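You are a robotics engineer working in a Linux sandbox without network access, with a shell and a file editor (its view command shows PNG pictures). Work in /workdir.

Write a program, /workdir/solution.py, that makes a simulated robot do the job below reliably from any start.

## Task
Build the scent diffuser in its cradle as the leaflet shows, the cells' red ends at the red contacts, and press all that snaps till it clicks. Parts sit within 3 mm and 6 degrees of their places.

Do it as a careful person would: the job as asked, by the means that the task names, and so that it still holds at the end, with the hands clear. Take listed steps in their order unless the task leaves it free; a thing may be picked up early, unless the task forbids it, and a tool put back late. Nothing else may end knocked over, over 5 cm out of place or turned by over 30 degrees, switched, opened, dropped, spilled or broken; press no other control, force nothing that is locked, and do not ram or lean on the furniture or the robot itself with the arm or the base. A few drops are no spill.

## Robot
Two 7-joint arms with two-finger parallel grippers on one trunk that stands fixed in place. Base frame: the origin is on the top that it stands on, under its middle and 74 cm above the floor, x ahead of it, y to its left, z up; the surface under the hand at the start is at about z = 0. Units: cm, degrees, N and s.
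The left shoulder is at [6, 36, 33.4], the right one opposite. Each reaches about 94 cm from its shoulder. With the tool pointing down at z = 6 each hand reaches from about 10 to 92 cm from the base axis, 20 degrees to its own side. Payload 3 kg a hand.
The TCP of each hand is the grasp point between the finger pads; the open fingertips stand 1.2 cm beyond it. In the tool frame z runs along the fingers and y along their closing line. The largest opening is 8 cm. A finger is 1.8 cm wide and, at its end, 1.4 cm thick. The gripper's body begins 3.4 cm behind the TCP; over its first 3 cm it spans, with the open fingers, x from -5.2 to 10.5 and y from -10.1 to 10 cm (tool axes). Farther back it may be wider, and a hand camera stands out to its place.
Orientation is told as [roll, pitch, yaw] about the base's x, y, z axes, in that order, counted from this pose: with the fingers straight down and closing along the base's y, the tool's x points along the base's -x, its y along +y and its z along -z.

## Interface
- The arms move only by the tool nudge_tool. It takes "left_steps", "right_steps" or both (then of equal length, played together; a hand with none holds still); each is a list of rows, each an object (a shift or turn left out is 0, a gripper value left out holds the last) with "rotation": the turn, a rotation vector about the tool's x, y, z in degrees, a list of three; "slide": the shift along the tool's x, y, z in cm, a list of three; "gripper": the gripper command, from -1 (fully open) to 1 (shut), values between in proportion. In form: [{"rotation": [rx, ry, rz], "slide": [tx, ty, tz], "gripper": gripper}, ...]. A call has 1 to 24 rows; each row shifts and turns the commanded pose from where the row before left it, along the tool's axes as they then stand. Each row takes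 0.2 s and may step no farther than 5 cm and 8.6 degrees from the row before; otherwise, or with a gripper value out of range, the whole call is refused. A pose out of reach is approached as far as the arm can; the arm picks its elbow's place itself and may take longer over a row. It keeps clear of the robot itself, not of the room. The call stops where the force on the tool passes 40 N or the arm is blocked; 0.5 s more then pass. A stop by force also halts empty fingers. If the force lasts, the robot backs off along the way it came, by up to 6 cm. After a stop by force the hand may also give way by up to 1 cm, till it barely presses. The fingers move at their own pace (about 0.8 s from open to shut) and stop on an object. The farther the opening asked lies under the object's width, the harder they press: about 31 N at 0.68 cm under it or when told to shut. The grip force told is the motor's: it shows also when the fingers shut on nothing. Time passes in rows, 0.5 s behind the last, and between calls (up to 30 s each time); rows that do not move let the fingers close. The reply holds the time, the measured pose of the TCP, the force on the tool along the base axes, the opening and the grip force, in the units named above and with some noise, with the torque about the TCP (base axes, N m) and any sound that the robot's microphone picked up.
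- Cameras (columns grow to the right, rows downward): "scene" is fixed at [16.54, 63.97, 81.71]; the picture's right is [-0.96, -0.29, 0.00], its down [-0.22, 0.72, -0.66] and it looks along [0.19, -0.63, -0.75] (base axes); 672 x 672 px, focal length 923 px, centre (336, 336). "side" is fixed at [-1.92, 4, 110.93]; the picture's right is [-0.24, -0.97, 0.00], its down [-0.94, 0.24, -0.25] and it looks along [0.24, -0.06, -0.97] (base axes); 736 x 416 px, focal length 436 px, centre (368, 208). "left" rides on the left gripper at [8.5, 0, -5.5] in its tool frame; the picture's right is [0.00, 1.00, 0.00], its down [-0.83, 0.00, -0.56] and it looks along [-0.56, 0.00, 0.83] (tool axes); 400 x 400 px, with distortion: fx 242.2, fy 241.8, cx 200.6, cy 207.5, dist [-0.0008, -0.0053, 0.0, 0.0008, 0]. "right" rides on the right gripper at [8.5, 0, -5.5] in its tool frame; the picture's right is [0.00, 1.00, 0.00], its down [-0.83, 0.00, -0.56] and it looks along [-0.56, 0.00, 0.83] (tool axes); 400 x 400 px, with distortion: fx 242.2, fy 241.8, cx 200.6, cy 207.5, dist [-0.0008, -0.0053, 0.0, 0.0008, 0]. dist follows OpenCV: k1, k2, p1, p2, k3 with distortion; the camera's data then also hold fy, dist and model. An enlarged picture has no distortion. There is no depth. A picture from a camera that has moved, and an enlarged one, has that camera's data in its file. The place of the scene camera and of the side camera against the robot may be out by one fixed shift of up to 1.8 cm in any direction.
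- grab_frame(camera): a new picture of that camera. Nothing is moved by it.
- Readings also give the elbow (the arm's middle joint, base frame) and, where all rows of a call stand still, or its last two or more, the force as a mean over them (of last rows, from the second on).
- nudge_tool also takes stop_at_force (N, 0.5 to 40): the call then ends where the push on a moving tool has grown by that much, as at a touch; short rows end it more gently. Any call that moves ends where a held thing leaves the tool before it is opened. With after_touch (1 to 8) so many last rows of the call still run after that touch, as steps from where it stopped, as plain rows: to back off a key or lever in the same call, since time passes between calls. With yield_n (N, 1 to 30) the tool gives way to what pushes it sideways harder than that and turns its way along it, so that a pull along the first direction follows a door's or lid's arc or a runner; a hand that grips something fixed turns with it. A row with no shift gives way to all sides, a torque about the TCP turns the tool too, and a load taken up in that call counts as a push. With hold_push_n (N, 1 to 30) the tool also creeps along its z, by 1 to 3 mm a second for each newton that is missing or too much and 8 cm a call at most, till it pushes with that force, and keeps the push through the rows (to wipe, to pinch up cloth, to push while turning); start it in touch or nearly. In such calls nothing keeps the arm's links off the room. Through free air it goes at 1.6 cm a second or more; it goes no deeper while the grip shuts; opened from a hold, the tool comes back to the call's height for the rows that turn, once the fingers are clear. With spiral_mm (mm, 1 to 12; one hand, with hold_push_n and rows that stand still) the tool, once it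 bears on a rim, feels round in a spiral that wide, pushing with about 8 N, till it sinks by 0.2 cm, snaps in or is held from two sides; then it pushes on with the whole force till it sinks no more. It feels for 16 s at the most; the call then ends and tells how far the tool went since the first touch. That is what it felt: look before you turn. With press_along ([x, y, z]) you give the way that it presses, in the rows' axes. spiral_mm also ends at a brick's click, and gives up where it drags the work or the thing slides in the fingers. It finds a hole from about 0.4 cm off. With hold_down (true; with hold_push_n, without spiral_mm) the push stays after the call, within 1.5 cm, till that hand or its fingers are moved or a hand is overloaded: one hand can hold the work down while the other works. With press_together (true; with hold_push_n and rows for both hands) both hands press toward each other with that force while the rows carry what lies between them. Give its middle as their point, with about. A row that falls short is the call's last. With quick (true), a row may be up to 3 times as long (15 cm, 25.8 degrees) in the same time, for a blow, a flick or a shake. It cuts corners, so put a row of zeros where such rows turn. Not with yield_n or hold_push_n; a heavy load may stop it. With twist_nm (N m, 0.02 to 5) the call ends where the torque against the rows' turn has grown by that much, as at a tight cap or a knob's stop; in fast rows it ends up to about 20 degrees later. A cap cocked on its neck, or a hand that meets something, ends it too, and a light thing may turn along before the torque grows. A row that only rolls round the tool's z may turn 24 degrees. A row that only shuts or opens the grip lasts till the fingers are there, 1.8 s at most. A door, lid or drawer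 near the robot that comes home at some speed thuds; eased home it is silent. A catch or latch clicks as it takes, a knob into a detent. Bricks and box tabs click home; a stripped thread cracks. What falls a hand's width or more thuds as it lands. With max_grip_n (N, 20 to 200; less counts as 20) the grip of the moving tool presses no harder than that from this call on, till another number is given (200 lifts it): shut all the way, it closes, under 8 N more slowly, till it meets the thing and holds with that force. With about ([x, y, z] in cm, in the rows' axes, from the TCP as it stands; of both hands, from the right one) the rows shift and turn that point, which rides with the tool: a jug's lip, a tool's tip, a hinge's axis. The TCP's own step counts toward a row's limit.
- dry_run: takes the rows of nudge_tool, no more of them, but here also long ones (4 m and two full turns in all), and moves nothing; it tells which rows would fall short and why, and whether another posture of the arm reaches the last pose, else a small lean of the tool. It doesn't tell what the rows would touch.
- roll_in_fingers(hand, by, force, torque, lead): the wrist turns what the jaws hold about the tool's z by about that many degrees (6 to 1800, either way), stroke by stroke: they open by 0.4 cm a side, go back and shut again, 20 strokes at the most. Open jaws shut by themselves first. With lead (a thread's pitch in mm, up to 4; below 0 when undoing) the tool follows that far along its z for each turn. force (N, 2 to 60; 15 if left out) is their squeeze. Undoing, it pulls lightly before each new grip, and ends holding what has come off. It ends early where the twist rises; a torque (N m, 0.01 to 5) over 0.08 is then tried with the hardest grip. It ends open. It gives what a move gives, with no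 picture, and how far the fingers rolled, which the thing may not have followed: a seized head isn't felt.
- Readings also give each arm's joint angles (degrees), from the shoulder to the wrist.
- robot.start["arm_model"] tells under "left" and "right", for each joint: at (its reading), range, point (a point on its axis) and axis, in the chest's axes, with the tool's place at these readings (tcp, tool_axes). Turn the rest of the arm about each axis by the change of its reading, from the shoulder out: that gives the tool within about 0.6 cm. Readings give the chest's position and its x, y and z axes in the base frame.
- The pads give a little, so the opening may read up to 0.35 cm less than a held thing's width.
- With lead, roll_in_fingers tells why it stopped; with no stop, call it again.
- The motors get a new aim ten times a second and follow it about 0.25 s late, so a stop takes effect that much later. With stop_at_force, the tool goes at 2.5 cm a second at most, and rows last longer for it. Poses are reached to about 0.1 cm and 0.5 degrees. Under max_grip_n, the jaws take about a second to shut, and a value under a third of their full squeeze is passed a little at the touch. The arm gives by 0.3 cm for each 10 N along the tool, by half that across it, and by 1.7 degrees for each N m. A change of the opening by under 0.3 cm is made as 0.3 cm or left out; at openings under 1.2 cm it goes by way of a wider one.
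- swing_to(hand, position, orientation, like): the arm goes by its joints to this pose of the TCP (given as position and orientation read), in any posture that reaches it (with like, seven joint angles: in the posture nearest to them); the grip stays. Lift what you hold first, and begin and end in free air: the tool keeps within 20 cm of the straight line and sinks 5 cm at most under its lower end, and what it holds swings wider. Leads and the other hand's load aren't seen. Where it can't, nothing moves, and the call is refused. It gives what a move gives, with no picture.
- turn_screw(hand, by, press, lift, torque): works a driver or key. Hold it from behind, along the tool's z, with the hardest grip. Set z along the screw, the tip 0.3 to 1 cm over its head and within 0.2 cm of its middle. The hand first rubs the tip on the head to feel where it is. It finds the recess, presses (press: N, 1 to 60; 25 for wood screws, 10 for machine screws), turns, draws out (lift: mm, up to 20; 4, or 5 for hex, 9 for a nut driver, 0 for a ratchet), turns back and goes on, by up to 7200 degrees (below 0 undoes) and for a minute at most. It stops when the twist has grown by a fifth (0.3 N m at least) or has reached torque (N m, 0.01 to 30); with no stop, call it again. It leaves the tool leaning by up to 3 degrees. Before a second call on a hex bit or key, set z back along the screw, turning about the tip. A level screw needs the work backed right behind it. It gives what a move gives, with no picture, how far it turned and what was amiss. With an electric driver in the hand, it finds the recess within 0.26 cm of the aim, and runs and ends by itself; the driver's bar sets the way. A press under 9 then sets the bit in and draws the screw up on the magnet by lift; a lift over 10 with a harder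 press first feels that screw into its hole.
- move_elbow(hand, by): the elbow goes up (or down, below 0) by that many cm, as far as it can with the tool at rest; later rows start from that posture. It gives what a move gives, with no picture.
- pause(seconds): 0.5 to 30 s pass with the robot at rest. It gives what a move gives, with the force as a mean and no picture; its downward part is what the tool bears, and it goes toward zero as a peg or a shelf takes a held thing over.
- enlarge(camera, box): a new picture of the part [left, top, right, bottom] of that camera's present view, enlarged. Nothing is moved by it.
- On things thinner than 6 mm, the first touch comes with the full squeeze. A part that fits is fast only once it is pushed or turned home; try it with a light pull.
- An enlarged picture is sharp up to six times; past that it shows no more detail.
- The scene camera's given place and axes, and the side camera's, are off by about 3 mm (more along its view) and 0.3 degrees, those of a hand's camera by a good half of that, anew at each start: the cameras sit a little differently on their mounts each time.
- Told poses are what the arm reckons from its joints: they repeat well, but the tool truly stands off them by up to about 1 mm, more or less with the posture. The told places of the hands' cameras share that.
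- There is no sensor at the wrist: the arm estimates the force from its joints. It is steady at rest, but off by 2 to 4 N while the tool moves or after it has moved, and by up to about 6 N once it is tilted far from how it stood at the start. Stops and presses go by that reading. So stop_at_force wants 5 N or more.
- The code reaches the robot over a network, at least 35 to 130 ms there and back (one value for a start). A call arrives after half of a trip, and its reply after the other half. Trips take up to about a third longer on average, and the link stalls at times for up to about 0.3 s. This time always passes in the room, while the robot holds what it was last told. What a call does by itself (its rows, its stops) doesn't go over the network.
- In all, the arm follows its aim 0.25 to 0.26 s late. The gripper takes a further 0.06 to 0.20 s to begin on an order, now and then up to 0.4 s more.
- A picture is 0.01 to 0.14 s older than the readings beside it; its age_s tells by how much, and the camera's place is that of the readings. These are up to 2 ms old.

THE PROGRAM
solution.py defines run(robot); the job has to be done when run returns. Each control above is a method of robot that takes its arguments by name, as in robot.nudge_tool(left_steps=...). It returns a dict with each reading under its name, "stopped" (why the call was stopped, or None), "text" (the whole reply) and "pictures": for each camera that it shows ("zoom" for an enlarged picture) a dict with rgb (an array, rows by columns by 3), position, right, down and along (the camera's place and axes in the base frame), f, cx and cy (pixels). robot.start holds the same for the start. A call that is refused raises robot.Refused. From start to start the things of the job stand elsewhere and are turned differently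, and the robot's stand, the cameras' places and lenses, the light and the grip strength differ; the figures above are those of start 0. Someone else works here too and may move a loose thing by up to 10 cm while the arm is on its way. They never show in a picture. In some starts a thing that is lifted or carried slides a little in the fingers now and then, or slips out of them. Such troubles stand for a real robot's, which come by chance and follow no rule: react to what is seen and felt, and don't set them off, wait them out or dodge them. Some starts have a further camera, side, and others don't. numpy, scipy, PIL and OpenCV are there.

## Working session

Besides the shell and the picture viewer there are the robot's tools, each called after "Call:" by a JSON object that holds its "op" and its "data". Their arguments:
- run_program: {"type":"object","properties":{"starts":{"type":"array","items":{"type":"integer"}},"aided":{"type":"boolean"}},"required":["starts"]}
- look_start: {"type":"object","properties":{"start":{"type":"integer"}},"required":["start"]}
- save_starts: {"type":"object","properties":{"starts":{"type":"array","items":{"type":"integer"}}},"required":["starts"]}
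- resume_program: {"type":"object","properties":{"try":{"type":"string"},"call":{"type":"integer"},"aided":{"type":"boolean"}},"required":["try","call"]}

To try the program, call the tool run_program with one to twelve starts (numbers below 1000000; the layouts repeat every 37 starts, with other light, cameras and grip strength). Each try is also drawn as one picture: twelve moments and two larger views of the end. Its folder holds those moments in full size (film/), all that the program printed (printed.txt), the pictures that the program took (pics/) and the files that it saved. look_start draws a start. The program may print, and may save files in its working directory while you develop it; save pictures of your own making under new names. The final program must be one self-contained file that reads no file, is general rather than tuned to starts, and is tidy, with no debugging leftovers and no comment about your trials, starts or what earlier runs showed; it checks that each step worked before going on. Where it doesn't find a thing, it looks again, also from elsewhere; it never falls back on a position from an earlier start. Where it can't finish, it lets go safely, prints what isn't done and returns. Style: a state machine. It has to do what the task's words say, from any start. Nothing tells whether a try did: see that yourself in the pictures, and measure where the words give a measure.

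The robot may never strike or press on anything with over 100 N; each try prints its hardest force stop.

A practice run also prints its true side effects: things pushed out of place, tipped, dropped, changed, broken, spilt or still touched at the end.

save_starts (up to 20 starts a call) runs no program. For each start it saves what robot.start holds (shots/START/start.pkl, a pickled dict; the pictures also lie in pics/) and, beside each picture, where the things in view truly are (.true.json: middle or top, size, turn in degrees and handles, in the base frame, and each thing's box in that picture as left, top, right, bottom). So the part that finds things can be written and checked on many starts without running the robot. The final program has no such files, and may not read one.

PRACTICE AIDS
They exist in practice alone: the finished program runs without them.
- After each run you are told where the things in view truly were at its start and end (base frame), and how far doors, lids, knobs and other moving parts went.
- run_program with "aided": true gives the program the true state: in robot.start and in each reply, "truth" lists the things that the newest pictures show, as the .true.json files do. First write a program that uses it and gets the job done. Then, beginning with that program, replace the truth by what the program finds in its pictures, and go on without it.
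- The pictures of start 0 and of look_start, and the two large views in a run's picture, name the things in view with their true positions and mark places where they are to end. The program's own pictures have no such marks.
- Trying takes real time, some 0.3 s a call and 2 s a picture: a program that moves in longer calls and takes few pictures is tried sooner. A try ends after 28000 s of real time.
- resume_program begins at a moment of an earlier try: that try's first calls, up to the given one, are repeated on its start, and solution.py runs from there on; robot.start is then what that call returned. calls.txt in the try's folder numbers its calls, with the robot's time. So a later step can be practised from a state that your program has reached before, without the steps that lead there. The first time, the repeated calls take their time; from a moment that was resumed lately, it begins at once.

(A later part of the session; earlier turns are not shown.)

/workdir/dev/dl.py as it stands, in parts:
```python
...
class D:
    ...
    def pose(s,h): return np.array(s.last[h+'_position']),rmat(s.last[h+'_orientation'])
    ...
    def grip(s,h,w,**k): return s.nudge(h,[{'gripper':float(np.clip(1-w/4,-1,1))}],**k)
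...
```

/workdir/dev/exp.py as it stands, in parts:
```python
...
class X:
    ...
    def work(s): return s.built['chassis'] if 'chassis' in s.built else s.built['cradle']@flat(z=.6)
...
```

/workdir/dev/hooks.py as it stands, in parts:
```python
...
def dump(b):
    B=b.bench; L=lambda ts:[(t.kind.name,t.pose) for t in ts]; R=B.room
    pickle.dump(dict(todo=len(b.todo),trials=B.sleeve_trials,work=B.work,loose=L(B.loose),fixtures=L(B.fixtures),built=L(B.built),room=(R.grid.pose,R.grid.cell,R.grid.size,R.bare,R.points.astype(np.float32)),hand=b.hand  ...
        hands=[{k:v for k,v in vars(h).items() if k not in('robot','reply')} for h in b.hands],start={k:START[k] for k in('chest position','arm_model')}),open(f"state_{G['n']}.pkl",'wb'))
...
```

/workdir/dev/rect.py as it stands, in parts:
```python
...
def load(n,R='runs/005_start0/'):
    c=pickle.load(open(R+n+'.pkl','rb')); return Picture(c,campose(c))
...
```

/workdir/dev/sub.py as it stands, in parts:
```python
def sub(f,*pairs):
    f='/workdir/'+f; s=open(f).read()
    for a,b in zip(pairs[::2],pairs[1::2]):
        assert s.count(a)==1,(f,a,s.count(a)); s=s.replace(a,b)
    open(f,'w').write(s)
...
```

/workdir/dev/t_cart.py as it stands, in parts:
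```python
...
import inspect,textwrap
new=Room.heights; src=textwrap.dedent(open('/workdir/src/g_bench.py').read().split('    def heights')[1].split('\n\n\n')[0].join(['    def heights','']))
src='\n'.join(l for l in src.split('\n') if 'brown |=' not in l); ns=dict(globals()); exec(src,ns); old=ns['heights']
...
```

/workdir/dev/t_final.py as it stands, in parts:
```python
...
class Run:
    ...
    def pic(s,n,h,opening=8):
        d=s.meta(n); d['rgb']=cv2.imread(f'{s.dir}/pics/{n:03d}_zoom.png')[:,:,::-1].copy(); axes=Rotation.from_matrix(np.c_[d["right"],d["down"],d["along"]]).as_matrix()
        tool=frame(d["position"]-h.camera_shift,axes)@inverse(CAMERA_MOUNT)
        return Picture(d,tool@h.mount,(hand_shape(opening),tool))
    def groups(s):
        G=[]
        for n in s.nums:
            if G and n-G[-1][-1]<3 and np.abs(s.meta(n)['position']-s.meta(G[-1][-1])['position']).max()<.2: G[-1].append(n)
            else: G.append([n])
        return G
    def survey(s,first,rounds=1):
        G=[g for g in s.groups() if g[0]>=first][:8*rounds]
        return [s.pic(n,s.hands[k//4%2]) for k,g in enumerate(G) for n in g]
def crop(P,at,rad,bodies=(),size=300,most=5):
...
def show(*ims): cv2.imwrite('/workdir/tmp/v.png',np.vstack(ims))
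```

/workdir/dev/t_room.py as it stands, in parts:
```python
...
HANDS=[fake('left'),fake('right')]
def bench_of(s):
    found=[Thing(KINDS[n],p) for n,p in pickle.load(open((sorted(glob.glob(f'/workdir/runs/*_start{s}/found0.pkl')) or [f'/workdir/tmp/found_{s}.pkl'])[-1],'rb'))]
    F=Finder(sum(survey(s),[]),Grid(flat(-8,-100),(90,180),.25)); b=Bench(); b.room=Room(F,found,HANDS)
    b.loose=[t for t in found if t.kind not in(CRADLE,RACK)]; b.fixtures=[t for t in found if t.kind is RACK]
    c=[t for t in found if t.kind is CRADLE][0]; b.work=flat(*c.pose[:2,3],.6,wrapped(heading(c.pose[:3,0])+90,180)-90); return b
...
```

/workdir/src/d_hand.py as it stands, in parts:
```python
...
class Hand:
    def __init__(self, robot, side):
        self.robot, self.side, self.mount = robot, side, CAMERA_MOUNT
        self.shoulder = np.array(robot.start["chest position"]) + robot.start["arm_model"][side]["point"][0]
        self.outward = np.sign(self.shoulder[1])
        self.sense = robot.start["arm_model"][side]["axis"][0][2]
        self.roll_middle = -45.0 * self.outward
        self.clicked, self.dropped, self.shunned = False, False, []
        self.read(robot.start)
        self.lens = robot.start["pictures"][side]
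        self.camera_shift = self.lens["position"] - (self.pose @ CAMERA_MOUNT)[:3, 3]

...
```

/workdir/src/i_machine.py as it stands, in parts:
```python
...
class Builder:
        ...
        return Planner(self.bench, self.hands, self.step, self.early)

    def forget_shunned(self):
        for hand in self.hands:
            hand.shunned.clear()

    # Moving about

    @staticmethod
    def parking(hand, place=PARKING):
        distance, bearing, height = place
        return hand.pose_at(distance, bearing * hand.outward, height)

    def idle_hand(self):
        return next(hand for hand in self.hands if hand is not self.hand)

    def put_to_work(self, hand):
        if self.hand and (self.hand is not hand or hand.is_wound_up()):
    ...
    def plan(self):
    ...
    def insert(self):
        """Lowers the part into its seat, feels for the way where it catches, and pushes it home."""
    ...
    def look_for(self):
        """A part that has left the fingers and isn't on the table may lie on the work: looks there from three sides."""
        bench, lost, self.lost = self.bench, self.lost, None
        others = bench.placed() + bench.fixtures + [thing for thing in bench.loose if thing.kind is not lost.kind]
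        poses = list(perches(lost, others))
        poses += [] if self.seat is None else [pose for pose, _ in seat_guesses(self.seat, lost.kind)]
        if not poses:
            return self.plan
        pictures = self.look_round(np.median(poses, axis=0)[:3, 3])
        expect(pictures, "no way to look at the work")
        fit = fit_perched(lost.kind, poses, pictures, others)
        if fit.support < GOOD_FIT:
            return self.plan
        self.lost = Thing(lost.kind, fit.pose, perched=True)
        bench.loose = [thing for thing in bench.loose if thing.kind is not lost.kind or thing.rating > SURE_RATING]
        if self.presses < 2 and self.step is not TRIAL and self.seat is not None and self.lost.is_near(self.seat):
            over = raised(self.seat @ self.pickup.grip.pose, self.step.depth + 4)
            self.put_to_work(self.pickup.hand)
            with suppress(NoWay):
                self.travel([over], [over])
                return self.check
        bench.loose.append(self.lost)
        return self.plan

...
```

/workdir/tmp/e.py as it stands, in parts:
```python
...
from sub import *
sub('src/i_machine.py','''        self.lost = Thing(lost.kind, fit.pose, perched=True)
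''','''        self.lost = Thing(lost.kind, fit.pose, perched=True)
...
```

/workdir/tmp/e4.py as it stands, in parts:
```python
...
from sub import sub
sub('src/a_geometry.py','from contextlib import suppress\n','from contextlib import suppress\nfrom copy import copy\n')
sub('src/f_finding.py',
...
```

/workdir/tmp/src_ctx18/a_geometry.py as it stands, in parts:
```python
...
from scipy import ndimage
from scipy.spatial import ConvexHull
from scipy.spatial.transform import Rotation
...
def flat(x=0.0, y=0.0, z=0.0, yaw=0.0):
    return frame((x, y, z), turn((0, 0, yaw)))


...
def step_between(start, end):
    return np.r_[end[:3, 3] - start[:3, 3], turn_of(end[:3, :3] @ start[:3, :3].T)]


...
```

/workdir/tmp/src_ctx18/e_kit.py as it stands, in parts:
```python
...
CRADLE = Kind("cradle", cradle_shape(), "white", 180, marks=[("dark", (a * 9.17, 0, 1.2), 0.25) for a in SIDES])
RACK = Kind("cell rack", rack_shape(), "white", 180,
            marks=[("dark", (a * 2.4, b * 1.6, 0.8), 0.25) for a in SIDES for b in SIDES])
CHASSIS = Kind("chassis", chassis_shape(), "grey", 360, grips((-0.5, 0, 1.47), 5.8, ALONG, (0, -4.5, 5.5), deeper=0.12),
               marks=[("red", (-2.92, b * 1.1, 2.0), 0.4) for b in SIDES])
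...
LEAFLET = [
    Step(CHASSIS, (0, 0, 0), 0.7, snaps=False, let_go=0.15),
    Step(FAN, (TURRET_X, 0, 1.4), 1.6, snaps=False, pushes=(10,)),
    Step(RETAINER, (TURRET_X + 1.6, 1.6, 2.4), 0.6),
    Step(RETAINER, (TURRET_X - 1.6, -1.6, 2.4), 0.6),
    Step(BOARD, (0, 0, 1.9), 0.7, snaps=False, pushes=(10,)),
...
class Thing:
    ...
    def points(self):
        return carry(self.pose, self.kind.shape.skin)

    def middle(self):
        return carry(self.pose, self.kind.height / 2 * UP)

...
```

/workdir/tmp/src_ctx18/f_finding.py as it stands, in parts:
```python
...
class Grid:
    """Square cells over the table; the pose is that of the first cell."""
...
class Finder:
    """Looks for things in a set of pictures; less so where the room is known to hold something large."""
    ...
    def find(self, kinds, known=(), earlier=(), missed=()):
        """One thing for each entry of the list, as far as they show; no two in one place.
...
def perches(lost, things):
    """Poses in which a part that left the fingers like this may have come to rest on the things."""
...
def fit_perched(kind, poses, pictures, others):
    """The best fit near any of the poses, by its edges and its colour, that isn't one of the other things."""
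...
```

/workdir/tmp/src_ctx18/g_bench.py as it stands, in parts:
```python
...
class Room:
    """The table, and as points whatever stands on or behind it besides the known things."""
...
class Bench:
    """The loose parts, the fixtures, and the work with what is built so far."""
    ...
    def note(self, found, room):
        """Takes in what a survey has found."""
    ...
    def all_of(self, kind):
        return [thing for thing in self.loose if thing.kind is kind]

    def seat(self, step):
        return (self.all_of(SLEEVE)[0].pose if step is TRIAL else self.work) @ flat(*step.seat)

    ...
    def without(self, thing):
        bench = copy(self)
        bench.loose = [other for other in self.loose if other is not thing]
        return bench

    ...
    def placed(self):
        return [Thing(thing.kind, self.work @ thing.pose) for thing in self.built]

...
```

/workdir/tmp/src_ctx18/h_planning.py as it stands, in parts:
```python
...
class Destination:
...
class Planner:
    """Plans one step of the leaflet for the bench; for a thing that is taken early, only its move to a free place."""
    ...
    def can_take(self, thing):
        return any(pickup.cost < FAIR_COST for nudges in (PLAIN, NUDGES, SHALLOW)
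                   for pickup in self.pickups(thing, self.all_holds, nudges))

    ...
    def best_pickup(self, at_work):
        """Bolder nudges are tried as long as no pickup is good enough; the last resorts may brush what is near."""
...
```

```bash
cd /workdir; sed -n 1,111p src/e_kit.py; sed -n 146,175p src/e_kit.py; cat dev/t_room.py; cat > dev/t_8033.py <<'EOF'
from t_plan import *
b=bench_of(3001); ch=b.all_of(CHASSIS)[0]; print(b.work[:3,3],[(t.kind.name,t.pose[:2,3].round(1)) for t in b.loose if np.linalg.norm(t.pose[:2,3]-(33,-6))<16])
ch.pose=flat(32.9,-6,1.3,-90); ch.perched=True
P=Planner(b,HANDS,LEAFLET[0]); print('best',P.best_pickup(None))
near=[t for t in b.loose if t is not ch and np.linalg.norm(t.middle()-ch.middle())<15]
for t in near:
    p=Planner(b.without(t),HANDS,LEAFLET[0]).best_pickup(None); st=next(s for s in LEAFLET if s.kind is t.kind)
    print(t.kind.name,p and (p.cost,p.grip.pose[:3,3]),'can take it',Planner(b,HANDS,st).can_take(t))
e=b
for t in near: e=e.without(t)
p=Planner(e,HANDS,LEAFLET[0]).best_pickup(None); print('without all',p and (p.cost,p.grip.pose[:3,3]))
EOF
cd dev; timeout 500 python t_8033.py
```

```text
# ----------------------------------------------------------------------------
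# What is known of each kind of thing, and the leaflet's steps
# ----------------------------------------------------------------------------

ALONG, ACROSS, FIFTHS = (0, 180), (90, 270), (0, 18, 36, 54)   # yaws of the tool
LEANS = (0, -27, -22, -16, -8, 8, 15, 22, 30, 38, 46, 54)
END_OVER_END = frame((0, 0, 6.8), turn((180, 0, 0)))   # of the two tall parts, the bundle and the sleeve


@dataclass(eq=False)
class Grip:
    pose: np.ndarray  # of the tool, in the part's frame
    width: float
    final: bool       # whether the part can be put in its seat this way


def grips(point, width, yaws=(0,), slides=(0,), seating=range(-16, 31), deeper=0.0):
    """Ways to take a part at the point. Slid along x or at a lean unfit for seating, they only move it about."""
    found = []
    for yaw, lean, slide in itertools.product(yaws, LEANS, slides):
        final, (cosine, sine) = lean in seating and slide == 0, polar(1.0, lean)
        lift = FINGERTIP * (cosine - 1) + FINGER_WIDTH / 2 * abs(sine) - (0 if final else deeper)
        found.append(Grip(frame(np.add(point, (slide, 0, lift)), tool_axes(yaw, lean)), width, final))
    return found


def side_grips(width):
    """Ways to take a tall part from its side: near an end to stand it up or lay it down, in the middle to move it."""
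    return [Grip(end @ frame((0, 0, height), tool_axes(0, lean)), width, False)
            for end in (np.eye(4), END_OVER_END) for height, lean in [(5.6, -44), (5.6, -36), (3.4, -90), (3.4, -70)]]


def standing_or_lying(radius):
    return np.eye(4), frame((-3.4, 0, radius), LYING)


def lies(pose):
    """Whether a part in this pose is on its side."""
    return bool(abs(pose[2, 2]) < 0.7)


@dataclass(eq=False)
class Kind:
    name: str
    shape: Shape
    colour: str
    period: float = 0                         # the turn about z that leaves it the same; 0 where it is round
    grips: list = field(default_factory=list)
    marks: tuple = ()                         # patches that tell it apart: colour, middle, radius
    side_marks: tuple = ()                    # the same when it lies on its side
    rests: tuple = (np.eye(4),)               # the ways in which it may lie on the table
    squashed: float = 0                       # the width of a soft part in the grip
    grip_force: float = 200
    tumbles: bool = False                     # it is so short that a fall may leave it in any of its rests

    @cached_property
    def height(self):
        return self.shape.skin[:, 2].max()

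    @cached_property
    def twins(self):
        """The moves that leave the part as it was."""
        return np.array([flat(yaw=yaw) for yaw in np.arange(0, 360, self.period or 15)])


def small_kind(name, shape, colour, width, grip_height):
    """A short round part. Fallen over, it is taken toward the fingertips' corner that ends lowest as it is righted."""
    height = shape.skin[:, 2].max()
    on_side, on_head = frame((-height / 2, 0, width / 2), LYING), frame((0, 0, height), turn((0, 180, 0)))
    fallen = [Grip(inverse(rest) @ flat(*np.clip(-3 * grip.pose[:2, 2], -0.45, 0.45)) @ grip.pose, span, False)
              for rest, span, yaws in [(on_side, width, ALONG), (on_side, height, ACROSS), (on_head, width, ALONG)]
              for grip in grips((0, 0, grip_height - 0.1), span, yaws)]
    off_centre = [grip for grip in grips((0, 0, grip_height), width, slides=(-0.5, 0.5)) if grip.pose[2, 2] < -0.95]
    return Kind(name, shape, colour, 0, grips((0, 0, grip_height), width) + off_centre + fallen,
                rests=(np.eye(4), on_side, on_head), tumbles=True)


CRADLE = Kind("cradle", cradle_shape(), "white", 180, marks=[("dark", (a * 9.17, 0, 1.2), 0.25) for a in SIDES])
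RACK = Kind("cell rack", rack_shape(), "white", 180,
            marks=[("dark", (a * 2.4, b * 1.6, 0.8), 0.25) for a in SIDES for b in SIDES])
CHASSIS = Kind("chassis", chassis_shape(), "grey", 360, grips((-0.5, 0, 1.47), 5.8, ALONG, (0, -4.5, 5.5), deeper=0.12),
               marks=[("red", (-2.92, b * 1.1, 2.0), 0.4) for b in SIDES])
FAN = Kind("fan", fan_shape(), "dark", 90, grips((0, 0, 1.4), 4.0), marks=[("white", (0, 0, 1.0), 0.45)])
RETAINER = small_kind("fan retainer", button_shape(0.6, 0.9, 0.17), "orange", 1.2, 1.4)
BOARD = Kind("circuit board", board_shape(), "green", 360,
             grips((0, 0.45, 1.55), 1.36, ACROSS) + grips((0, -0.128, 1.5), 3.22, ALONG, seating=()),
             marks=[("pale", (0, 0.8, 1.16), 0.55)] + [("neutral", (a * 1.1, -1.3, 0.9), 0.35) for a in SIDES])
CELL = Kind("cell", cell_shape(), "lime", 360,
            grips((0, 0, 1.65), 1.42, ALONG, (*np.arange(-4, 5) / 2, -0.25, 0.25))
            + grips((0, 0, 1.5), 5.0, ACROSS, seating=()),
            marks=[("red", (1.8, 0, 1.1), 0.4)])
COVER = Kind("cover", cover_shape(), "white", 360, grips((0, 0, 2.4), 5.8, ALONG, (0, -5, 5)),
             marks=[("not white", (-5.6, 0, 2.9), 1.7)])
HATCH = Kind("battery hatch", hatch_shape(), "teal", 180,
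             grips((0, 0, 2.03), 1.19) + grips((0, 0, 2.03), 2.7, (90,)), marks=[("teal", (0, 0, 1.6), 1.2)])
RED_CAP = small_kind("red key cap", button_shape(0.7, 1.1, 0.225), "red", 1.4, 1.4)
GREEN_CAP = small_kind("green key cap", button_shape(0.7, 1.1, 0.225), "green", 1.4, 1.4)
KNOB = small_kind("speed knob", knob_shape(), "dark", 1.85, 1.5)
FILTER = Kind("filter pad", filter_shape(), "dark", 0, grips((0, 0, 1.7), 4.0, seating=range(-8, 9), deeper=0.35),
              marks=[("dark", (0, 0, 0.9), 0.6)], squashed=2.8, grip_force=20)
CUP = Kind("turret cup", cup_shape(), "teal", 72, grips((0, 0, 1.7), 5.5, FIFTHS))
BUNDLE = Kind("tube bundle", bundle_shape(), "pale", 72, grips((0, 0, 6.4), 3.96, (90, 126)) + side_grips(3.96),
              marks=[("pale", (0, 0, 6.8), 1.6)], rests=standing_or_lying(1.97),
              side_marks=[("orange", (*polar(2.07, angle), 3.93), 0) for angle in range(144, 217, 9)])
SLEEVE = Kind("clear sleeve", sleeve_shape(), "hazy", 0, grips((0, 0, 6.0), 5.52) + side_grips(5.52),
              rests=standing_or_lying(2.762), grip_force=20)
VENT_CAP = Kind("vent cap", vent_cap_shape(), "white", 72, grips((0, 0, 2.0), 5.53, FIFTHS))


@dataclass(eq=False)
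PLUG_LENGTH = 0.6     # from the cap on the sleeve's rim down to its seat
CATCH_HEIGHT = 0.11   # how far above its seat it rests on the catch


@dataclass(eq=False)
class Thing:
    kind: Kind
    pose: np.ndarray
    rating: float = 1.0
    perched: bool = False   # it has fallen onto other things

    def points(self):
        return carry(self.pose, self.kind.shape.skin)

    def middle(self):
        return carry(self.pose, self.kind.height / 2 * UP)

    def upright(self):
        return self.pose[2, 2] > 0.9

    def is_near(self, seat):
        steps = np.array([step_between(seat, pose) for pose in self.pose @ self.kind.twins])
        return bool((np.linalg.norm(steps.reshape(-1, 2, 3), axis=2) < (1.0, 12)).all(1).any())

    def body(self):
        return self.kind.shape, self.pose
from tr import *
import time
from types import SimpleNamespace as NS
KINDS={k.name:k for k in [CRADLE,RACK]+[s.kind for s in LEAFLET]}
def fake(side):
    h=Hand.__new__(Hand); h.side=side; h.outward=1 if side=='left' else -1; h.shoulder=np.array([6,36*h.outward,33.4]); h.roll_middle=-45*h.outward; h.shunned=[]; h.opening=8
    h.pose=h.pose_at(38,65*h.outward,44); return h
HANDS=[fake('left'),fake('right')]
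def bench_of(s):
    found=[Thing(KINDS[n],p) for n,p in pickle.load(open((sorted(glob.glob(f'/workdir/runs/*_start{s}/found0.pkl')) or [f'/workdir/tmp/found_{s}.pkl'])[-1],'rb'))]
    F=Finder(sum(survey(s),[]),Grid(flat(-8,-100),(90,180),.25)); b=Bench(); b.room=Room(F,found,HANDS)
    b.loose=[t for t in found if t.kind not in(CRADLE,RACK)]; b.fixtures=[t for t in found if t.kind is RACK]
    c=[t for t in found if t.kind is CRADLE][0]; b.work=flat(*c.pose[:2,3],.6,wrapped(heading(c.pose[:3,0])+90,180)-90); return b
def plot(b,k=3):
    im=np.zeros((125*k,240*k,3),np.uint8); px=lambda P:(np.c_[(125-P[:,1])*k,(105-P[:,0])*k]).astype(int)
    for u in px(b.room.grid.places(*np.nonzero(b.room.bare))): cv2.circle(im,tuple(u),1,(60,40,30),-1)
    P=b.room.points[np.argsort(b.room.points[:,2])]; C=cv2.applyColorMap(np.clip(P[:,2:]*8,0,255).astype(np.uint8),cv2.COLORMAP_JET)[:,0]
    for u,c in zip(px(P),C): cv2.circle(im,tuple(u),1,c.tolist(),-1)
    for t in b.loose+b.fixtures+b.placed(): cv2.polylines(im,[cv2.convexHull(px(t.points()).astype(np.int32))],True,(255,255,255))
    return im
if __name__=='__main__':
    ims=[]
    for s in STARTS[:9]:
        t0=time.time(); b=bench_of(s); print(s,len(b.room.points),round(heading(b.room.grid.pose[:3,0])),round(heading(b.work[:3,0])+90),f'{time.time()-t0:.1f}s'); ims.append(plot(b)); pickle.dump((b.room.__dict__),open(f'/workdir/tmp/room_{s}.pkl','wb'))
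    mont(ims,3,640)
[29.627 -6.163  0.6  ] [('fan retainer', array([ 21.3, -15.5])), ('fan retainer', array([37.6, -4.5])), ('green key cap', array([35.8,  8.2])), ('clear sleeve', array([ 39.8, -16.4])), ('cell', array([45.2,  4. ]))]
best Pickup(cost=np.float64(0.1390601341378871), hand=<core.Hand object at 0x7f3d744116a0>, thing=Thing(kind=Kind(name='chassis', shape=<core.Shape object at 0x7f3d747539d0>, colour='grey', period=360, grips=[Grip(pose=array([[-1.  ,  0.  ,  0.  , -0.5 ],
       [ 0.  ,  1.  ,  0.  ,  0.  ],
       [ 0.  ,  0.  , -1.  ,  1.47],
       [ 0.  ,  0.  ,  0.  ,  1.  ]]), width=5.8, final=True), Grip(pose=array([[-1.  ,  0.  ,  0.  , -5.  ],
       [ 0.  ,  1.  ,  0.  ,  0.  ],
       [ 0.  ,  0.  , -1.  ,  1.35],
       [ 0.  ,  0.  ,  0.  ,  1.  ]]), width=5.8, final=False), Grip(pose=array([[-1.  ,  0.  ,  0.  ,  5.  ],
       [ 0.  ,  1.  ,  0.  ,  0.  ],
       [ 0.  ,  0.  , -1.  ,  1.35],
       [ 0.  ,  0.  ,  0.  ,  1.  ]]), width=5.8, final=False), Grip(pose=array([[-0.891,  0.   ,  0.454, -0.5  ],
       [ 0.   ,  1.   ,  0.   ,  0.   ],
       [-0.454,  0.   , -0.891,  1.628],
       [ 0.   ,  0.   ,  0.   ,  1.   ]]), width=5.8, final=False), Grip(pose=array([[-0.891,  0.   ,  0.454, -5.   ],
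       [ 0.   ,  1.   ,  0.   ,  0.   ],
       [-0.454,  0.   , -0.891,  1.628],
       [ 0.   ,  0.   ,  0.   ,  1.   ]]), width=5.8, final=False), Grip(pose=array([[-0.891,  0.   ,  0.454,  5.   ],
       [ 0.   ,  1.   ,  0.   ,  0.   ],
       [-0.454,  0.   , -0.891,  1.628],
       [ 0.   ,  0.   ,  0.   ,  1.   ]]), width=5.8, final=False), Grip(pose=array([[-0.927,  0.   ,  0.375, -0.5  ],
       [ 0.   ,  1.   ,  0.   ,  0.   ],
       [-0.375,  0.   , -0.927,  1.6  ],
       [ 0.   ,  0.   ,  0.   ,  1.   ]]), width=5.8, final=False), Grip(pose=array([[-0.927,  0.   ,  0.375, -5.   ],
       [ 0.   ,  1.   ,  0.   ,  0.   ],
       [-0.375,  0.   , -0.927,  1.6  ],
       [ 0.   ,  0.   ,  0.   ,  1.   ]]), width=5.8, final=False), Grip(pose=array([[-0.927,  0.   ,  0.375,  5.   ],
       [ 0.   ,  1.   ,  0.   ,  0.   ],
       [-0.375,  0.   , -0.927,  1.6  ],
       [ 0.   ,  0.   ,  0.   ,  1.   ]]), width=5.8, final=False), Grip(pose=array([[-0.961,  0.   ,  0.276, -0.5  ],
       [ 0.   ,  1.   ,  0.   ,  0.   ],
       [-0.276,  0.   , -0.961,  1.672],
       [ 0.   ,  0.   ,  0.   ,  1.   ]]), width=5.8, final=True), Grip(pose=array([[-0.961,  0.   ,  0.276, -5.   ],
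       [ 0.   ,  1.   ,  0.   ,  0.   ],
       [-0.276,  0.   , -0.961,  1.552],
       [ 0.   ,  0.   ,  0.   ,  1.   ]]), width=5.8, final=False), Grip(pose=array([[-0.961,  0.   ,  0.276,  5.   ],
       [ 0.   ,  1.   ,  0.   ,  0.   ],
       [-0.276,  0.   , -0.961,  1.552],
       [ 0.   ,  0.   ,  0.   ,  1.   ]]), width=5.8, final=False), Grip(pose=array([[-0.99 ,  0.   ,  0.139, -0.5  ],
       [ 0.   ,  1.   ,  0.   ,  0.   ],
       [-0.139,  0.   , -0.99 ,  1.584],
       [ 0.   ,  0.   ,  0.   ,  1.   ]]), width=5.8, final=True), Grip(pose=array([[-0.99 ,  0.   ,  0.139, -5.   ],
       [ 0.   ,  1.   ,  0.   ,  0.   ],
       [-0.139,  0.   , -0.99 ,  1.464],
       [ 0.   ,  0.   ,  0.   ,  1.   ]]), width=5.8, final=False), Grip(pose=array([[-0.99 ,  0.   ,  0.139,  5.   ],
       [ 0.   ,  1.   ,  0.   ,  0.   ],
       [-0.139,  0.   , -0.99 ,  1.464],
       [ 0.   ,  0.   ,  0.   ,  1.   ]]), width=5.8, final=False), Grip(pose=array([[-0.99 ,  0.   , -0.139, -0.5  ],
       [ 0.   ,  1.   ,  0.   ,  0.   ],
       [ 0.139,  0.   , -0.99 ,  1.584],
       [ 0.   ,  0.   ,  0.   ,  1.   ]]), width=5.8, final=True), Grip(pose=array([[-0.99 ,  0.   , -0.139, -5.   ],
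       [ 0.   ,  1.   ,  0.   ,  0.   ],
       [ 0.139,  0.   , -0.99 ,  1.464],
       [ 0.   ,  0.   ,  0.   ,  1.   ]]), width=5.8, final=False), Grip(pose=array([[-0.99 ,  0.   , -0.139,  5.   ],
       [ 0.   ,  1.   ,  0.   ,  0.   ],
       [ 0.139,  0.   , -0.99 ,  1.464],
       [ 0.   ,  0.   ,  0.   ,  1.   ]]), width=5.8, final=False), Grip(pose=array([[-0.966,  0.   , -0.259, -0.5  ],
       [ 0.   ,  1.   ,  0.   ,  0.   ],
       [ 0.259,  0.   , -0.966,  1.662],
       [ 0.   ,  0.   ,  0.   ,  1.   ]]), width=5.8, final=True), Grip(pose=array([[-0.966,  0.   , -0.259, -5.   ],
       [ 0.   ,  1.   ,  0.   ,  0.   ],
       [ 0.259,  0.   , -0.966,  1.542],
       [ 0.   ,  0.   ,  0.   ,  1.   ]]), width=5.8, final=False), Grip(pose=array([[-0.966,  0.   , -0.259,  5.   ],
       [ 0.   ,  1.   ,  0.   ,  0.   ],
       [ 0.259,  0.   , -0.966,  1.542],
       [ 0.   ,  0.   ,  0.   ,  1.   ]]), width=5.8, final=False), Grip(pose=array([[-0.927,  0.   , -0.375, -0.5  ],
       [ 0.   ,  1.   ,  0.   ,  0.   ],
       [ 0.375,  0.   , -0.927,  1.72 ],
       [ 0.   ,  0.   ,  0.   ,  1.   ]]), width=5.8, final=True), Grip(pose=array([[-0.927,  0.   , -0.375, -5.   ],
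       [ 0.   ,  1.   ,  0.   ,  0.   ],
       [ 0.375,  0.   , -0.927,  1.6  ],
       [ 0.   ,  0.   ,  0.   ,  1.   ]]), width=5.8, final=False), Grip(pose=array([[-0.927,  0.   , -0.375,  5.   ],
       [ 0.   ,  1.   ,  0.   ,  0.   ],
       [ 0.375,  0.   , -0.927,  1.6  ],
       [ 0.   ,  0.   ,  0.   ,  1.   ]]), width=5.8, final=False), Grip(pose=array([[-0.866,  0.   , -0.5  , -0.5  ],
       [ 0.   ,  1.   ,  0.   ,  0.   ],
       [ 0.5  ,  0.   , -0.866,  1.759],
       [ 0.   ,  0.   ,  0.   ,  1.   ]]), width=5.8, final=True), Grip(pose=array([[-0.866,  0.   , -0.5  , -5.   ],
       [ 0.   ,  1.   ,  0.   ,  0.   ],
       [ 0.5  ,  0.   , -0.866,  1.639],
       [ 0.   ,  0.   ,  0.   ,  1.   ]]), width=5.8, final=False), Grip(pose=array([[-0.866,  0.   , -0.5  ,  5.   ],
       [ 0.   ,  1.   ,  0.   ,  0.   ],
       [ 0.5  ,  0.   , -0.866,  1.639],
       [ 0.   ,  0.   ,  0.   ,  1.   ]]), width=5.8, final=False), Grip(pose=array([[-0.788,  0.   , -0.616, -0.5  ],
       [ 0.   ,  1.   ,  0.   ,  0.   ],
       [ 0.616,  0.   , -0.788,  1.65 ],
       [ 0.   ,  0.   ,  0.   ,  1.   ]]), width=5.8, final=False), Grip(pose=array([[-0.788,  0.   , -0.616, -5.   ],
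       [ 0.   ,  1.   ,  0.   ,  0.   ],
       [ 0.616,  0.   , -0.788,  1.65 ],
       [ 0.   ,  0.   ,  0.   ,  1.   ]]), width=5.8, final=False), Grip(pose=array([[-0.788,  0.   , -0.616,  5.   ],
       [ 0.   ,  1.   ,  0.   ,  0.   ],
       [ 0.616,  0.   , -0.788,  1.65 ],
       [ 0.   ,  0.   ,  0.   ,  1.   ]]), width=5.8, final=False), Grip(pose=array([[-0.695,  0.   , -0.719, -0.5  ],
       [ 0.   ,  1.   ,  0.   ,  0.   ],
       [ 0.719,  0.   , -0.695,  1.631],
       [ 0.   ,  0.   ,  0.   ,  1.   ]]), width=5.8, final=False), Grip(pose=array([[-0.695,  0.   , -0.719, -5.   ],
       [ 0.   ,  1.   ,  0.   ,  0.   ],
       [ 0.719,  0.   , -0.695,  1.631],
       [ 0.   ,  0.   ,  0.   ,  1.   ]]), width=5.8, final=False), Grip(pose=array([[-0.695,  0.   , -0.719,  5.   ],
       [ 0.   ,  1.   ,  0.   ,  0.   ],
       [ 0.719,  0.   , -0.695,  1.631],
       [ 0.   ,  0.   ,  0.   ,  1.   ]]), width=5.8, final=False), Grip(pose=array([[-0.588,  0.   , -0.809, -0.5  ],
       [ 0.   ,  1.   ,  0.   ,  0.   ],
       [ 0.809,  0.   , -0.588,  1.583],
       [ 0.   ,  0.   ,  0.   ,  1.   ]]), width=5.8, final=False), Grip(pose=array([[-0.588,  0.   , -0.809, -5.   ],
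       [ 0.   ,  1.   ,  0.   ,  0.   ],
       [ 0.809,  0.   , -0.588,  1.583],
       [ 0.   ,  0.   ,  0.   ,  1.   ]]), width=5.8, final=False), Grip(pose=array([[-0.588,  0.   , -0.809,  5.   ],
       [ 0.   ,  1.   ,  0.   ,  0.   ],
       [ 0.809,  0.   , -0.588,  1.583],
       [ 0.   ,  0.   ,  0.   ,  1.   ]]), width=5.8, final=False), Grip(pose=array([[ 1.  , -0.  ,  0.  , -0.5 ],
       [-0.  , -1.  ,  0.  ,  0.  ],
       [ 0.  ,  0.  , -1.  ,  1.47],
       [ 0.  ,  0.  ,  0.  ,  1.  ]]), width=5.8, final=True), Grip(pose=array([[ 1.  , -0.  ,  0.  , -5.  ],
       [-0.  , -1.  ,  0.  ,  0.  ],
       [ 0.  ,  0.  , -1.  ,  1.35],
       [ 0.  ,  0.  ,  0.  ,  1.  ]]), width=5.8, final=False), Grip(pose=array([[ 1.  , -0.  ,  0.  ,  5.  ],
       [-0.  , -1.  ,  0.  ,  0.  ],
       [ 0.  ,  0.  , -1.  ,  1.35],
       [ 0.  ,  0.  ,  0.  ,  1.  ]]), width=5.8, final=False), Grip(pose=array([[ 0.891, -0.   , -0.454, -0.5  ],
       [-0.   , -1.   ,  0.   ,  0.   ],
       [-0.454,  0.   , -0.891,  1.628],
       [ 0.   ,  0.   ,  0.   ,  1.   ]]), width=5.8, final=False), Grip(pose=array([[ 0.891, -0.   , -0.454, -5.   ],
       [-0.   , -1.   ,  0.   ,  0.   ],
       [-0.454,  0.   , -0.891,  1.628],
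       [ 0.   ,  0.   ,  0.   ,  1.   ]]), width=5.8, final=False), Grip(pose=array([[ 0.891, -0.   , -0.454,  5.   ],
       [-0.   , -1.   ,  0.   ,  0.   ],
       [-0.454,  0.   , -0.891,  1.628],
       [ 0.   ,  0.   ,  0.   ,  1.   ]]), width=5.8, final=False), Grip(pose=array([[ 0.927, -0.   , -0.375, -0.5  ],
       [-0.   , -1.   ,  0.   ,  0.   ],
       [-0.375,  0.   , -0.927,  1.6  ],
       [ 0.   ,  0.   ,  0.   ,  1.   ]]), width=5.8, final=False), Grip(pose=array([[ 0.927, -0.   , -0.375, -5.   ],
       [-0.   , -1.   ,  0.   ,  0.   ],
       [-0.375,  0.   , -0.927,  1.6  ],
       [ 0.   ,  0.   ,  0.   ,  1.   ]]), width=5.8, final=False), Grip(pose=array([[ 0.927, -0.   , -0.375,  5.   ],
       [-0.   , -1.   ,  0.   ,  0.   ],
       [-0.375,  0.   , -0.927,  1.6  ],
       [ 0.   ,  0.   ,  0.   ,  1.   ]]), width=5.8, final=False), Grip(pose=array([[ 0.961, -0.   , -0.276, -0.5  ],
       [-0.   , -1.   ,  0.   ,  0.   ],
       [-0.276,  0.   , -0.961,  1.672],
       [ 0.   ,  0.   ,  0.   ,  1.   ]]), width=5.8, final=True), Grip(pose=array([[ 0.961, -0.   , -0.276, -5.   ],
       [-0.   , -1.   ,  0.   ,  0.   ],
       [-0.276,  0.   , -0.961,  1.552],
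       [ 0.   ,  0.   ,  0.   ,  1.   ]]), width=5.8, final=False), Grip(pose=array([[ 0.961, -0.   , -0.276,  5.   ],
       [-0.   , -1.   ,  0.   ,  0.   ],
       [-0.276,  0.   , -0.961,  1.552],
       [ 0.   ,  0.   ,  0.   ,  1.   ]]), width=5.8, final=False), Grip(pose=array([[ 0.99 , -0.   , -0.139, -0.5  ],
       [-0.   , -1.   ,  0.   ,  0.   ],
       [-0.139,  0.   , -0.99 ,  1.584],
       [ 0.   ,  0.   ,  0.   ,  1.   ]]), width=5.8, final=True), Grip(pose=array([[ 0.99 , -0.   , -0.139, -5.   ],
       [-0.   , -1.   ,  0.   ,  0.   ],
       [-0.139,  0.   , -0.99 ,  1.464],
       [ 0.   ,  0.   ,  0.   ,  1.   ]]), width=5.8, final=False), Grip(pose=array([[ 0.99 , -0.   , -0.139,  5.   ],
       [-0.   , -1.   ,  0.   ,  0.   ],
       [-0.139,  0.   , -0.99 ,  1.464],
       [ 0.   ,  0.   ,  0.   ,  1.   ]]), width=5.8, final=False), Grip(pose=array([[ 0.99 , -0.   ,  0.139, -0.5  ],
       [-0.   , -1.   , -0.   ,  0.   ],
       [ 0.139,  0.   , -0.99 ,  1.584],
       [ 0.   ,  0.   ,  0.   ,  1.   ]]), width=5.8, final=True), Grip(pose=array([[ 0.99 , -0.   ,  0.139, -5.   ],
       [-0.   , -1.   , -0.   ,  0.   ],
       [ 0.139,  0.   , -0.99 ,  1.464],
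       [ 0.   ,  0.   ,  0.   ,  1.   ]]), width=5.8, final=False), Grip(pose=array([[ 0.99 , -0.   ,  0.139,  5.   ],
       [-0.   , -1.   , -0.   ,  0.   ],
       [ 0.139,  0.   , -0.99 ,  1.464],
       [ 0.   ,  0.   ,  0.   ,  1.   ]]), width=5.8, final=False), Grip(pose=array([[ 0.966, -0.   ,  0.259, -0.5  ],
       [-0.   , -1.   , -0.   ,  0.   ],
       [ 0.259,  0.   , -0.966,  1.662],
       [ 0.   ,  0.   ,  0.   ,  1.   ]]), width=5.8, final=True), Grip(pose=array([[ 0.966, -0.   ,  0.259, -5.   ],
       [-0.   , -1.   , -0.   ,  0.   ],
       [ 0.259,  0.   , -0.966,  1.542],
       [ 0.   ,  0.   ,  0.   ,  1.   ]]), width=5.8, final=False), Grip(pose=array([[ 0.966, -0.   ,  0.259,  5.   ],
       [-0.   , -1.   , -0.   ,  0.   ],
       [ 0.259,  0.   , -0.966,  1.542],
       [ 0.   ,  0.   ,  0.   ,  1.   ]]), width=5.8, final=False), Grip(pose=array([[ 0.927, -0.   ,  0.375, -0.5  ],
       [-0.   , -1.   , -0.   ,  0.   ],
       [ 0.375,  0.   , -0.927,  1.72 ],
       [ 0.   ,  0.   ,  0.   ,  1.   ]]), width=5.8, final=True), Grip(pose=array([[ 0.927, -0.   ,  0.375, -5.   ],
       [-0.   , -1.   , -0.   ,  0.   ],
       [ 0.375,  0.   , -0.927,  1.6  ],
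       [ 0.   ,  0.   ,  0.   ,  1.   ]]), width=5.8, final=False), Grip(pose=array([[ 0.927, -0.   ,  0.375,  5.   ],
       [-0.   , -1.   , -0.   ,  0.   ],
       [ 0.375,  0.   , -0.927,  1.6  ],
       [ 0.   ,  0.   ,  0.   ,  1.   ]]), width=5.8, final=False), Grip(pose=array([[ 0.866, -0.   ,  0.5  , -0.5  ],
       [-0.   , -1.   , -0.   ,  0.   ],
       [ 0.5  ,  0.   , -0.866,  1.759],
       [ 0.   ,  0.   ,  0.   ,  1.   ]]), width=5.8, final=True), Grip(pose=array([[ 0.866, -0.   ,  0.5  , -5.   ],
       [-0.   , -1.   , -0.   ,  0.   ],
       [ 0.5  ,  0.   , -0.866,  1.639],
       [ 0.   ,  0.   ,  0.   ,  1.   ]]), width=5.8, final=False), Grip(pose=array([[ 0.866, -0.   ,  0.5  ,  5.   ],
       [-0.   , -1.   , -0.   ,  0.   ],
       [ 0.5  ,  0.   , -0.866,  1.639],
       [ 0.   ,  0.   ,  0.   ,  1.   ]]), width=5.8, final=False), Grip(pose=array([[ 0.788, -0.   ,  0.616, -0.5  ],
       [-0.   , -1.   , -0.   ,  0.   ],
       [ 0.616,  0.   , -0.788,  1.65 ],
       [ 0.   ,  0.   ,  0.   ,  1.   ]]), width=5.8, final=False), Grip(pose=array([[ 0.788, -0.   ,  0.616, -5.   ],
       [-0.   , -1.   , -0.   ,  0.   ],
       [ 0.616,  0.   , -0.788,  1.65 ],
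       [ 0.   ,  0.   ,  0.   ,  1.   ]]), width=5.8, final=False), Grip(pose=array([[ 0.788, -0.   ,  0.616,  5.   ],
       [-0.   , -1.   , -0.   ,  0.   ],
       [ 0.616,  0.   , -0.788,  1.65 ],
       [ 0.   ,  0.   ,  0.   ,  1.   ]]), width=5.8, final=False), Grip(pose=array([[ 0.695, -0.   ,  0.719, -0.5  ],
       [-0.   , -1.   , -0.   ,  0.   ],
       [ 0.719,  0.   , -0.695,  1.631],
       [ 0.   ,  0.   ,  0.   ,  1.   ]]), width=5.8, final=False), Grip(pose=array([[ 0.695, -0.   ,  0.719, -5.   ],
       [-0.   , -1.   , -0.   ,  0.   ],
       [ 0.719,  0.   , -0.695,  1.631],
       [ 0.   ,  0.   ,  0.   ,  1.   ]]), width=5.8, final=False), Grip(pose=array([[ 0.695, -0.   ,  0.719,  5.   ],
       [-0.   , -1.   , -0.   ,  0.   ],
       [ 0.719,  0.   , -0.695,  1.631],
       [ 0.   ,  0.   ,  0.   ,  1.   ]]), width=5.8, final=False), Grip(pose=array([[ 0.588, -0.   ,  0.809, -0.5  ],
       [-0.   , -1.   , -0.   ,  0.   ],
       [ 0.809,  0.   , -0.588,  1.583],
       [ 0.   ,  0.   ,  0.   ,  1.   ]]), width=5.8, final=False), Grip(pose=array([[ 0.588, -0.   ,  0.809, -5.   ],
       [-0.   , -1.   , -0.   ,  0.   ],
       [ 0.809,  0.   , -0.588,  1.583],
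       [ 0.   ,  0.   ,  0.   ,  1.   ]]), width=5.8, final=False), Grip(pose=array([[ 0.588, -0.   ,  0.809,  5.   ],
       [-0.   , -1.   , -0.   ,  0.   ],
       [ 0.809,  0.   , -0.588,  1.583],
       [ 0.   ,  0.   ,  0.   ,  1.   ]]), width=5.8, final=False)], marks=[('red', (-2.92, -1.1, 2.0), 0.4), ('red', (-2.92, 1.1, 2.0), 0.4)], side_marks=(), rests=(array([[1., 0., 0., 0.],
       [0., 1., 0., 0.],
       [0., 0., 1., 0.],
       [0., 0., 0., 1.]]),), squashed=0, grip_force=200, tumbles=False), pose=array([[ 0. ,  1. ,  0. , 32.9],
       [-1. ,  0. , -0. , -6. ],
       [-0. ,  0. ,  1. ,  1.3],
       [ 0. ,  0. ,  0. ,  1. ]]), rating=1.0, perched=True), twin=array([[1., 0., 0., 0.],
       [0., 1., 0., 0.],
       [0., 0., 1., 0.],
       [0., 0., 0., 1.]]), grip=Grip(pose=array([[-1.  ,  0.  ,  0.  , -0.5 ],
       [ 0.  ,  1.  ,  0.  ,  0.  ],
       [ 0.  ,  0.  , -1.  ,  1.47],
       [ 0.  ,  0.  ,  0.  ,  1.  ]]), width=5.8, final=True), nudge=Nudge(aside=0, skew=0, play=0.7, lift=0))
fan retainer (np.float64(0.08244199871583545), array([-0.5 ,  0.  ,  1.47])) can take it True
green key cap (np.float64(0.1390601341378871), array([-0.5 ,  0.  ,  1.47])) can take it True
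clear sleeve (np.float64(0.1390601341378871), array([-0.5 ,  0.  ,  1.47])) can take it True
without all (np.float64(0.08244199871583545), array([-0.5 ,  0.  ,  1.47]))
```

Call:
{"op": "save_starts", "data": {"starts": [8033]}}

```text
shots/8033: start.pkl, pics/000_scene.true.json, pics/000_right.true.json, pics/000_left.true.json, pics/000_side.true.json
```

```bash
cd /workdir; cat > dev/t_8033.py <<'EOF'
from t_final import *
R=Run('092_start8033'); G=R.groups()
print([(g[0],len(g)) for g in G[:36]])
EOF
cd dev; timeout 500 python t_8033.py
```

```text
[(1, 2), (5, 2), (13, 4), (18, 4), (23, 4), (29, 4), (36, 4), (41, 4), (46, 4), (52, 4), (65, 4), (82, 4), (91, 10), (114, 4), (119, 4), (124, 4), (130, 4), (136, 4), (142, 4), (147, 4), (152, 4), (160, 4), (165, 4), (170, 4), (175, 4), (181, 4), (188, 4), (194, 4), (199, 4), (204, 4), (209, 4), (219, 4), (226, 4), (233, 4), (248, 4), (253, 4)]
```

```bash
cd /workdir; cat > dev/t_8033.py <<'EOF'
from t_final import *
R=Run('092_start8033'); G={g[0]:g for g in R.groups()}
grid=Grid(flat(-10,-105),(95,195),.25); kinds=[s.kind for s in LEAFLET]; b=Bench()
F=Finder(R.survey(13),grid); found=F.find(kinds+[CRADLE,RACK]); b.note(found,Room(F,found,R.hands)); b.work=flat(29.5,-6,.6,-90)
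b.loose=[t for t in b.loose if t.kind is not CHASSIS]
F=Finder(R.survey(114,2),grid,b.first_room); known=b.placed()+b.fixtures; found=F.find(kinds,known,b.loose,[]); b.note(found,Room(F,known+found,R.hands))
print([(t.kind.name[-7:],t.pose[:2,3].round().tolist(),round(t.rating,2)) for t in found])
others=b.placed()+b.fixtures+[t for t in b.loose if t.kind is not CHASSIS]
true=flat(32.9,-6,1.3,-90); rows=[]
for h in R.hands:
    P=[R.pic(n,h) for k in (219,226,233) for n in G[k]]
    poses=list(perches(Thing(CHASSIS,flat(30.5,-6,4,-90)),others)); fit=fit_perched(CHASSIS,poses,P,others)
    print(h.side,len(poses),round(fit.support,2),step_between(true,fit.pose))
    rows.append(crop(P,(32,-6,2),12,[(CHASSIS.shape,fit.pose)],400,3))
ch=Thing(CHASSIS,fit.pose,perched=True); b.loose=[t for t in b.loose if t.kind is not CHASSIS]+[ch]
p=Planner(b,R.hands,LEAFLET[0]).best_pickup(None); print('pickup',p and p.cost)
Q=b.room.points; Q=Q[np.linalg.norm(Q[:,:2]-(33,-6),axis=1)<13]; print('room points near',len(Q),len(Q) and (Q.min(0),Q.max(0)))
show(*rows[:1])
EOF
cd dev; timeout 570 python t_8033.py
```

```text
[('y hatch', [57.0, 26.0], 0.52), ('etainer', [21.0, -15.0], 0.52), ('key cap', [45.0, -41.0], 0.47), ('ent cap', [49.0, -47.0], 0.43), (' bundle', [42.0, -29.0], 0.4), ('ed knob', [31.0, 25.0], 0.38), ('etainer', [38.0, -4.0], 0.38), ('key cap', [36.0, 8.0], 0.37), ('ter pad', [50.0, -23.0], 0.33), ('fan', [50.0, -10.0], 0.32), ('cell', [57.0, 14.0], 0.31), ('cover', [12.0, -14.0], 0.3), ('cell', [45.0, 4.0], 0.28), (' sleeve', [40.0, -16.0], 0.24), ('ret cup', [33.0, -28.0], 0.23), ('t board', [42.0, 19.0], 0.23)]
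left 4205 0.39 [ 0.    0.03  0.22 -0.04  0.13  0.1 ]
right 4205 0.42 [-0.05  0.04  0.01  0.57 -0.06 -0.55]
pickup None
room points near 136 (array([ 34.5, -14. ,   1. ]), array([35.5,  2. ,  4. ]))
```

```bash
cd /workdir; sed -n 1,32p src/a_geometry.py; python - <<'EOF'
import sys; sys.path.insert(0,'dev')
from sub import *
sub('src/g_bench.py','''    @staticmethod
    def open_table(''','''    def leave_out(self, thing):
        """Takes away the points that stood for this thing while it was unknown."""
        self.points = self.points[KDTree(thing.points()[:, :2]).query(self.points[:, :2])[0] > 2.5]

    @staticmethod
    def open_table(''')
sub('src/a_geometry.py','import ConvexHull','import ConvexHull, KDTree')
sub('src/i_machine.py','''        self.lost = Thing(lost.kind, fit.pose, perched=True)
''','''        self.lost = Thing(lost.kind, fit.pose, perched=True)
        bench.room.leave_out(self.lost)
''')
EOF
cat > dev/t_8033b.py <<'EOF'
from t_final import *
R=Run('092_start8033'); S=pickle.load(open('/workdir/shots/8033/start.pkl','rb'))
F=Finder(R.survey(13),Grid(flat(-10,-105),(95,195),.25)); found=F.find([s.kind for s in LEAFLET]+[CRADLE,RACK]); B=Bench(); B.note(found,Room(F,found,R.hands))
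L=lambda ts:[(t.kind.name,t.pose) for t in ts]; Q=B.room
pickle.dump(dict(todo=17,trials=[],work=flat(29.5,-6,.6,-90),loose=L(B.loose),fixtures=L(B.fixtures),built=L(B.built),room=(Q.grid.pose,Q.grid.cell,Q.grid.size,Q.bare,Q.points.astype(np.float32)),hand=None,
  hands=[{k:v for k,v in vars(h).items() if k not in('robot','reply')} for h in R.hands],start={k:S[k] for k in('chest position','arm_model')}),open('/workdir/tmp/state_8033.pkl','wb'))
EOF
cat > dev/p_8033.py <<'EOF'
def patch(b):
    b.plan(); b.bench.loose.remove(b.pickup.thing); b.lost=Thing(CHASSIS,flat(30.5,-6,4,-90))
    b.destination=Destination(0,np.eye(4),True); b.seat=b.bench.seat(b.step); n=len(b.todo); plan=b.plan
    def plan_(): return b.finish if len(b.todo)<n-1 else plan()
    plan_.__name__='plan'; b.plan=plan_
    return b.survey
EOF
(cd dev; timeout 500 python t_8033b.py); ./build.sh tmp/state_8033.pkl dev/p_8033.py
```

```text
"""Builds the scent diffuser in its cradle, in the order of the leaflet.

The hand cameras survey the table, and each thing is found by its colour and by fitting its edges to the pictures.
A state machine (Builder) then takes each part through plan, approach, grasp, carry, align, insert, press and check.
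A part that no grip can take straight to its seat is stood on the table and taken anew. A snap counts as home at its
click; any other part is looked at in its seat. A part that was moved, has slid or has dropped is looked for again,
and one that lies on its side is stood up.
"""

import itertools
from collections import Counter
from contextlib import suppress
from copy import copy
from dataclasses import dataclass, field
from functools import cache, cached_property, reduce

import cv2
import numpy as np
from scipy import ndimage
from scipy.spatial import ConvexHull
from scipy.spatial.transform import Rotation

# ----------------------------------------------------------------------------
# Poses: 4 x 4 matrices, lengths in cm, angles in degrees
# ----------------------------------------------------------------------------

UP = np.array([0.0, 0.0, 1.0])
POINTING_DOWN = np.diag([-1.0, 1.0, -1.0])


def frame(place=(0, 0, 0), axes=np.eye(3)):
    pose = np.eye(4)
2589 solution.py
```

Call:
{"op": "resume_program", "data": {"try": "092_start8033", "call": 98, "aided": true}}

```text
start 8033: the program ran to its end; ended at 394 s after 248 calls; force stops 0; side effects: none; picture: runs/094_start8033/film.png
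truly, at the start (base frame, cm): diffuser chassis middle [15.9, 14.4, 1.6], turned -31.0 degrees; small fan middle [49.5, -10.2, 0.5], turned -20.0 degrees; circuit board middle [42.5, 19.3, 1.4], turned 74.0 degrees; filter pad middle [49.5, -22.9, 0.5], turned 169.0 degrees; scented tube bundle middle [41.8, -28.8, 3.4], turned 116.0 degrees; fan retainer middle [21.1, -15.3, 0.5], turned 93.0 degrees; fan retainer middle [37.5, -4.3, 0.5], turned 23.0 degrees; battery cell middle [45.1, 4.2, 0.7], turned -123.0 degrees; battery cell middle [56.8, 13.7, 0.7], turned -82.0 degrees; diffuser cover middle [12.4, -13.7, 1.7], turned -81.0 degrees; battery hatch middle [57.1, 25.9, 0.8], turned -176.0 degrees; speed knob middle [31.4, 24.9, 0.8], turned -155.0 degrees; green key cap middle [35.6, 8.2, 0.6], turned -7.0 degrees; red key cap middle [45.4, -41.0, 0.6], turned 167.0 degrees; turret cup middle [32.6, -27.6, 1.7], turned 82.0 degrees; clear sleeve middle [39.8, -12.8, 2.8], turned -92.0 degrees
truly, at the end (base frame, cm): diffuser chassis middle [29.6, -6.0, 2.2], turned -90.0 degrees; small fan middle [29.6, -11.5, 2.6], turned -90.0 degrees; circuit board middle [42.5, 19.3, 1.4], turned 74.0 degrees; filter pad middle [49.5, -22.9, 0.5], turned 169.0 degrees; scented tube bundle middle [41.8, -28.8, 3.4], turned 116.0 degrees; fan retainer middle [21.1, -15.3, 0.5], turned 93.0 degrees; fan retainer middle [37.5, -4.3, 0.5], turned 23.0 degrees; battery cell middle [45.1, 4.2, 0.7], turned -123.0 degrees; battery cell middle [56.8, 13.7, 0.7], turned -82.0 degrees; diffuser cover middle [12.4, -13.7, 1.7], turned -81.0 degrees; battery hatch middle [57.1, 25.9, 0.8], turned -176.0 degrees; speed knob middle [31.4, 24.9, 0.8], turned -155.0 degrees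; green key cap middle [35.6, 8.2, 0.6], turned -7.0 degrees; red key cap middle [45.4, -41.0, 0.6], turned 167.0 degrees; turret cup middle [32.6, -27.6, 1.7], turned 82.0 degrees; clear sleeve middle [39.8, -12.8, 2.8], turned -92.0 degrees
Not done: fan retainer, fan retainer, circuit board, cell, cell, cover, battery hatch, red key cap, green key cap, speed knob, filter pad, turret cup, tube bundle, clear sleeve, vent cap
```

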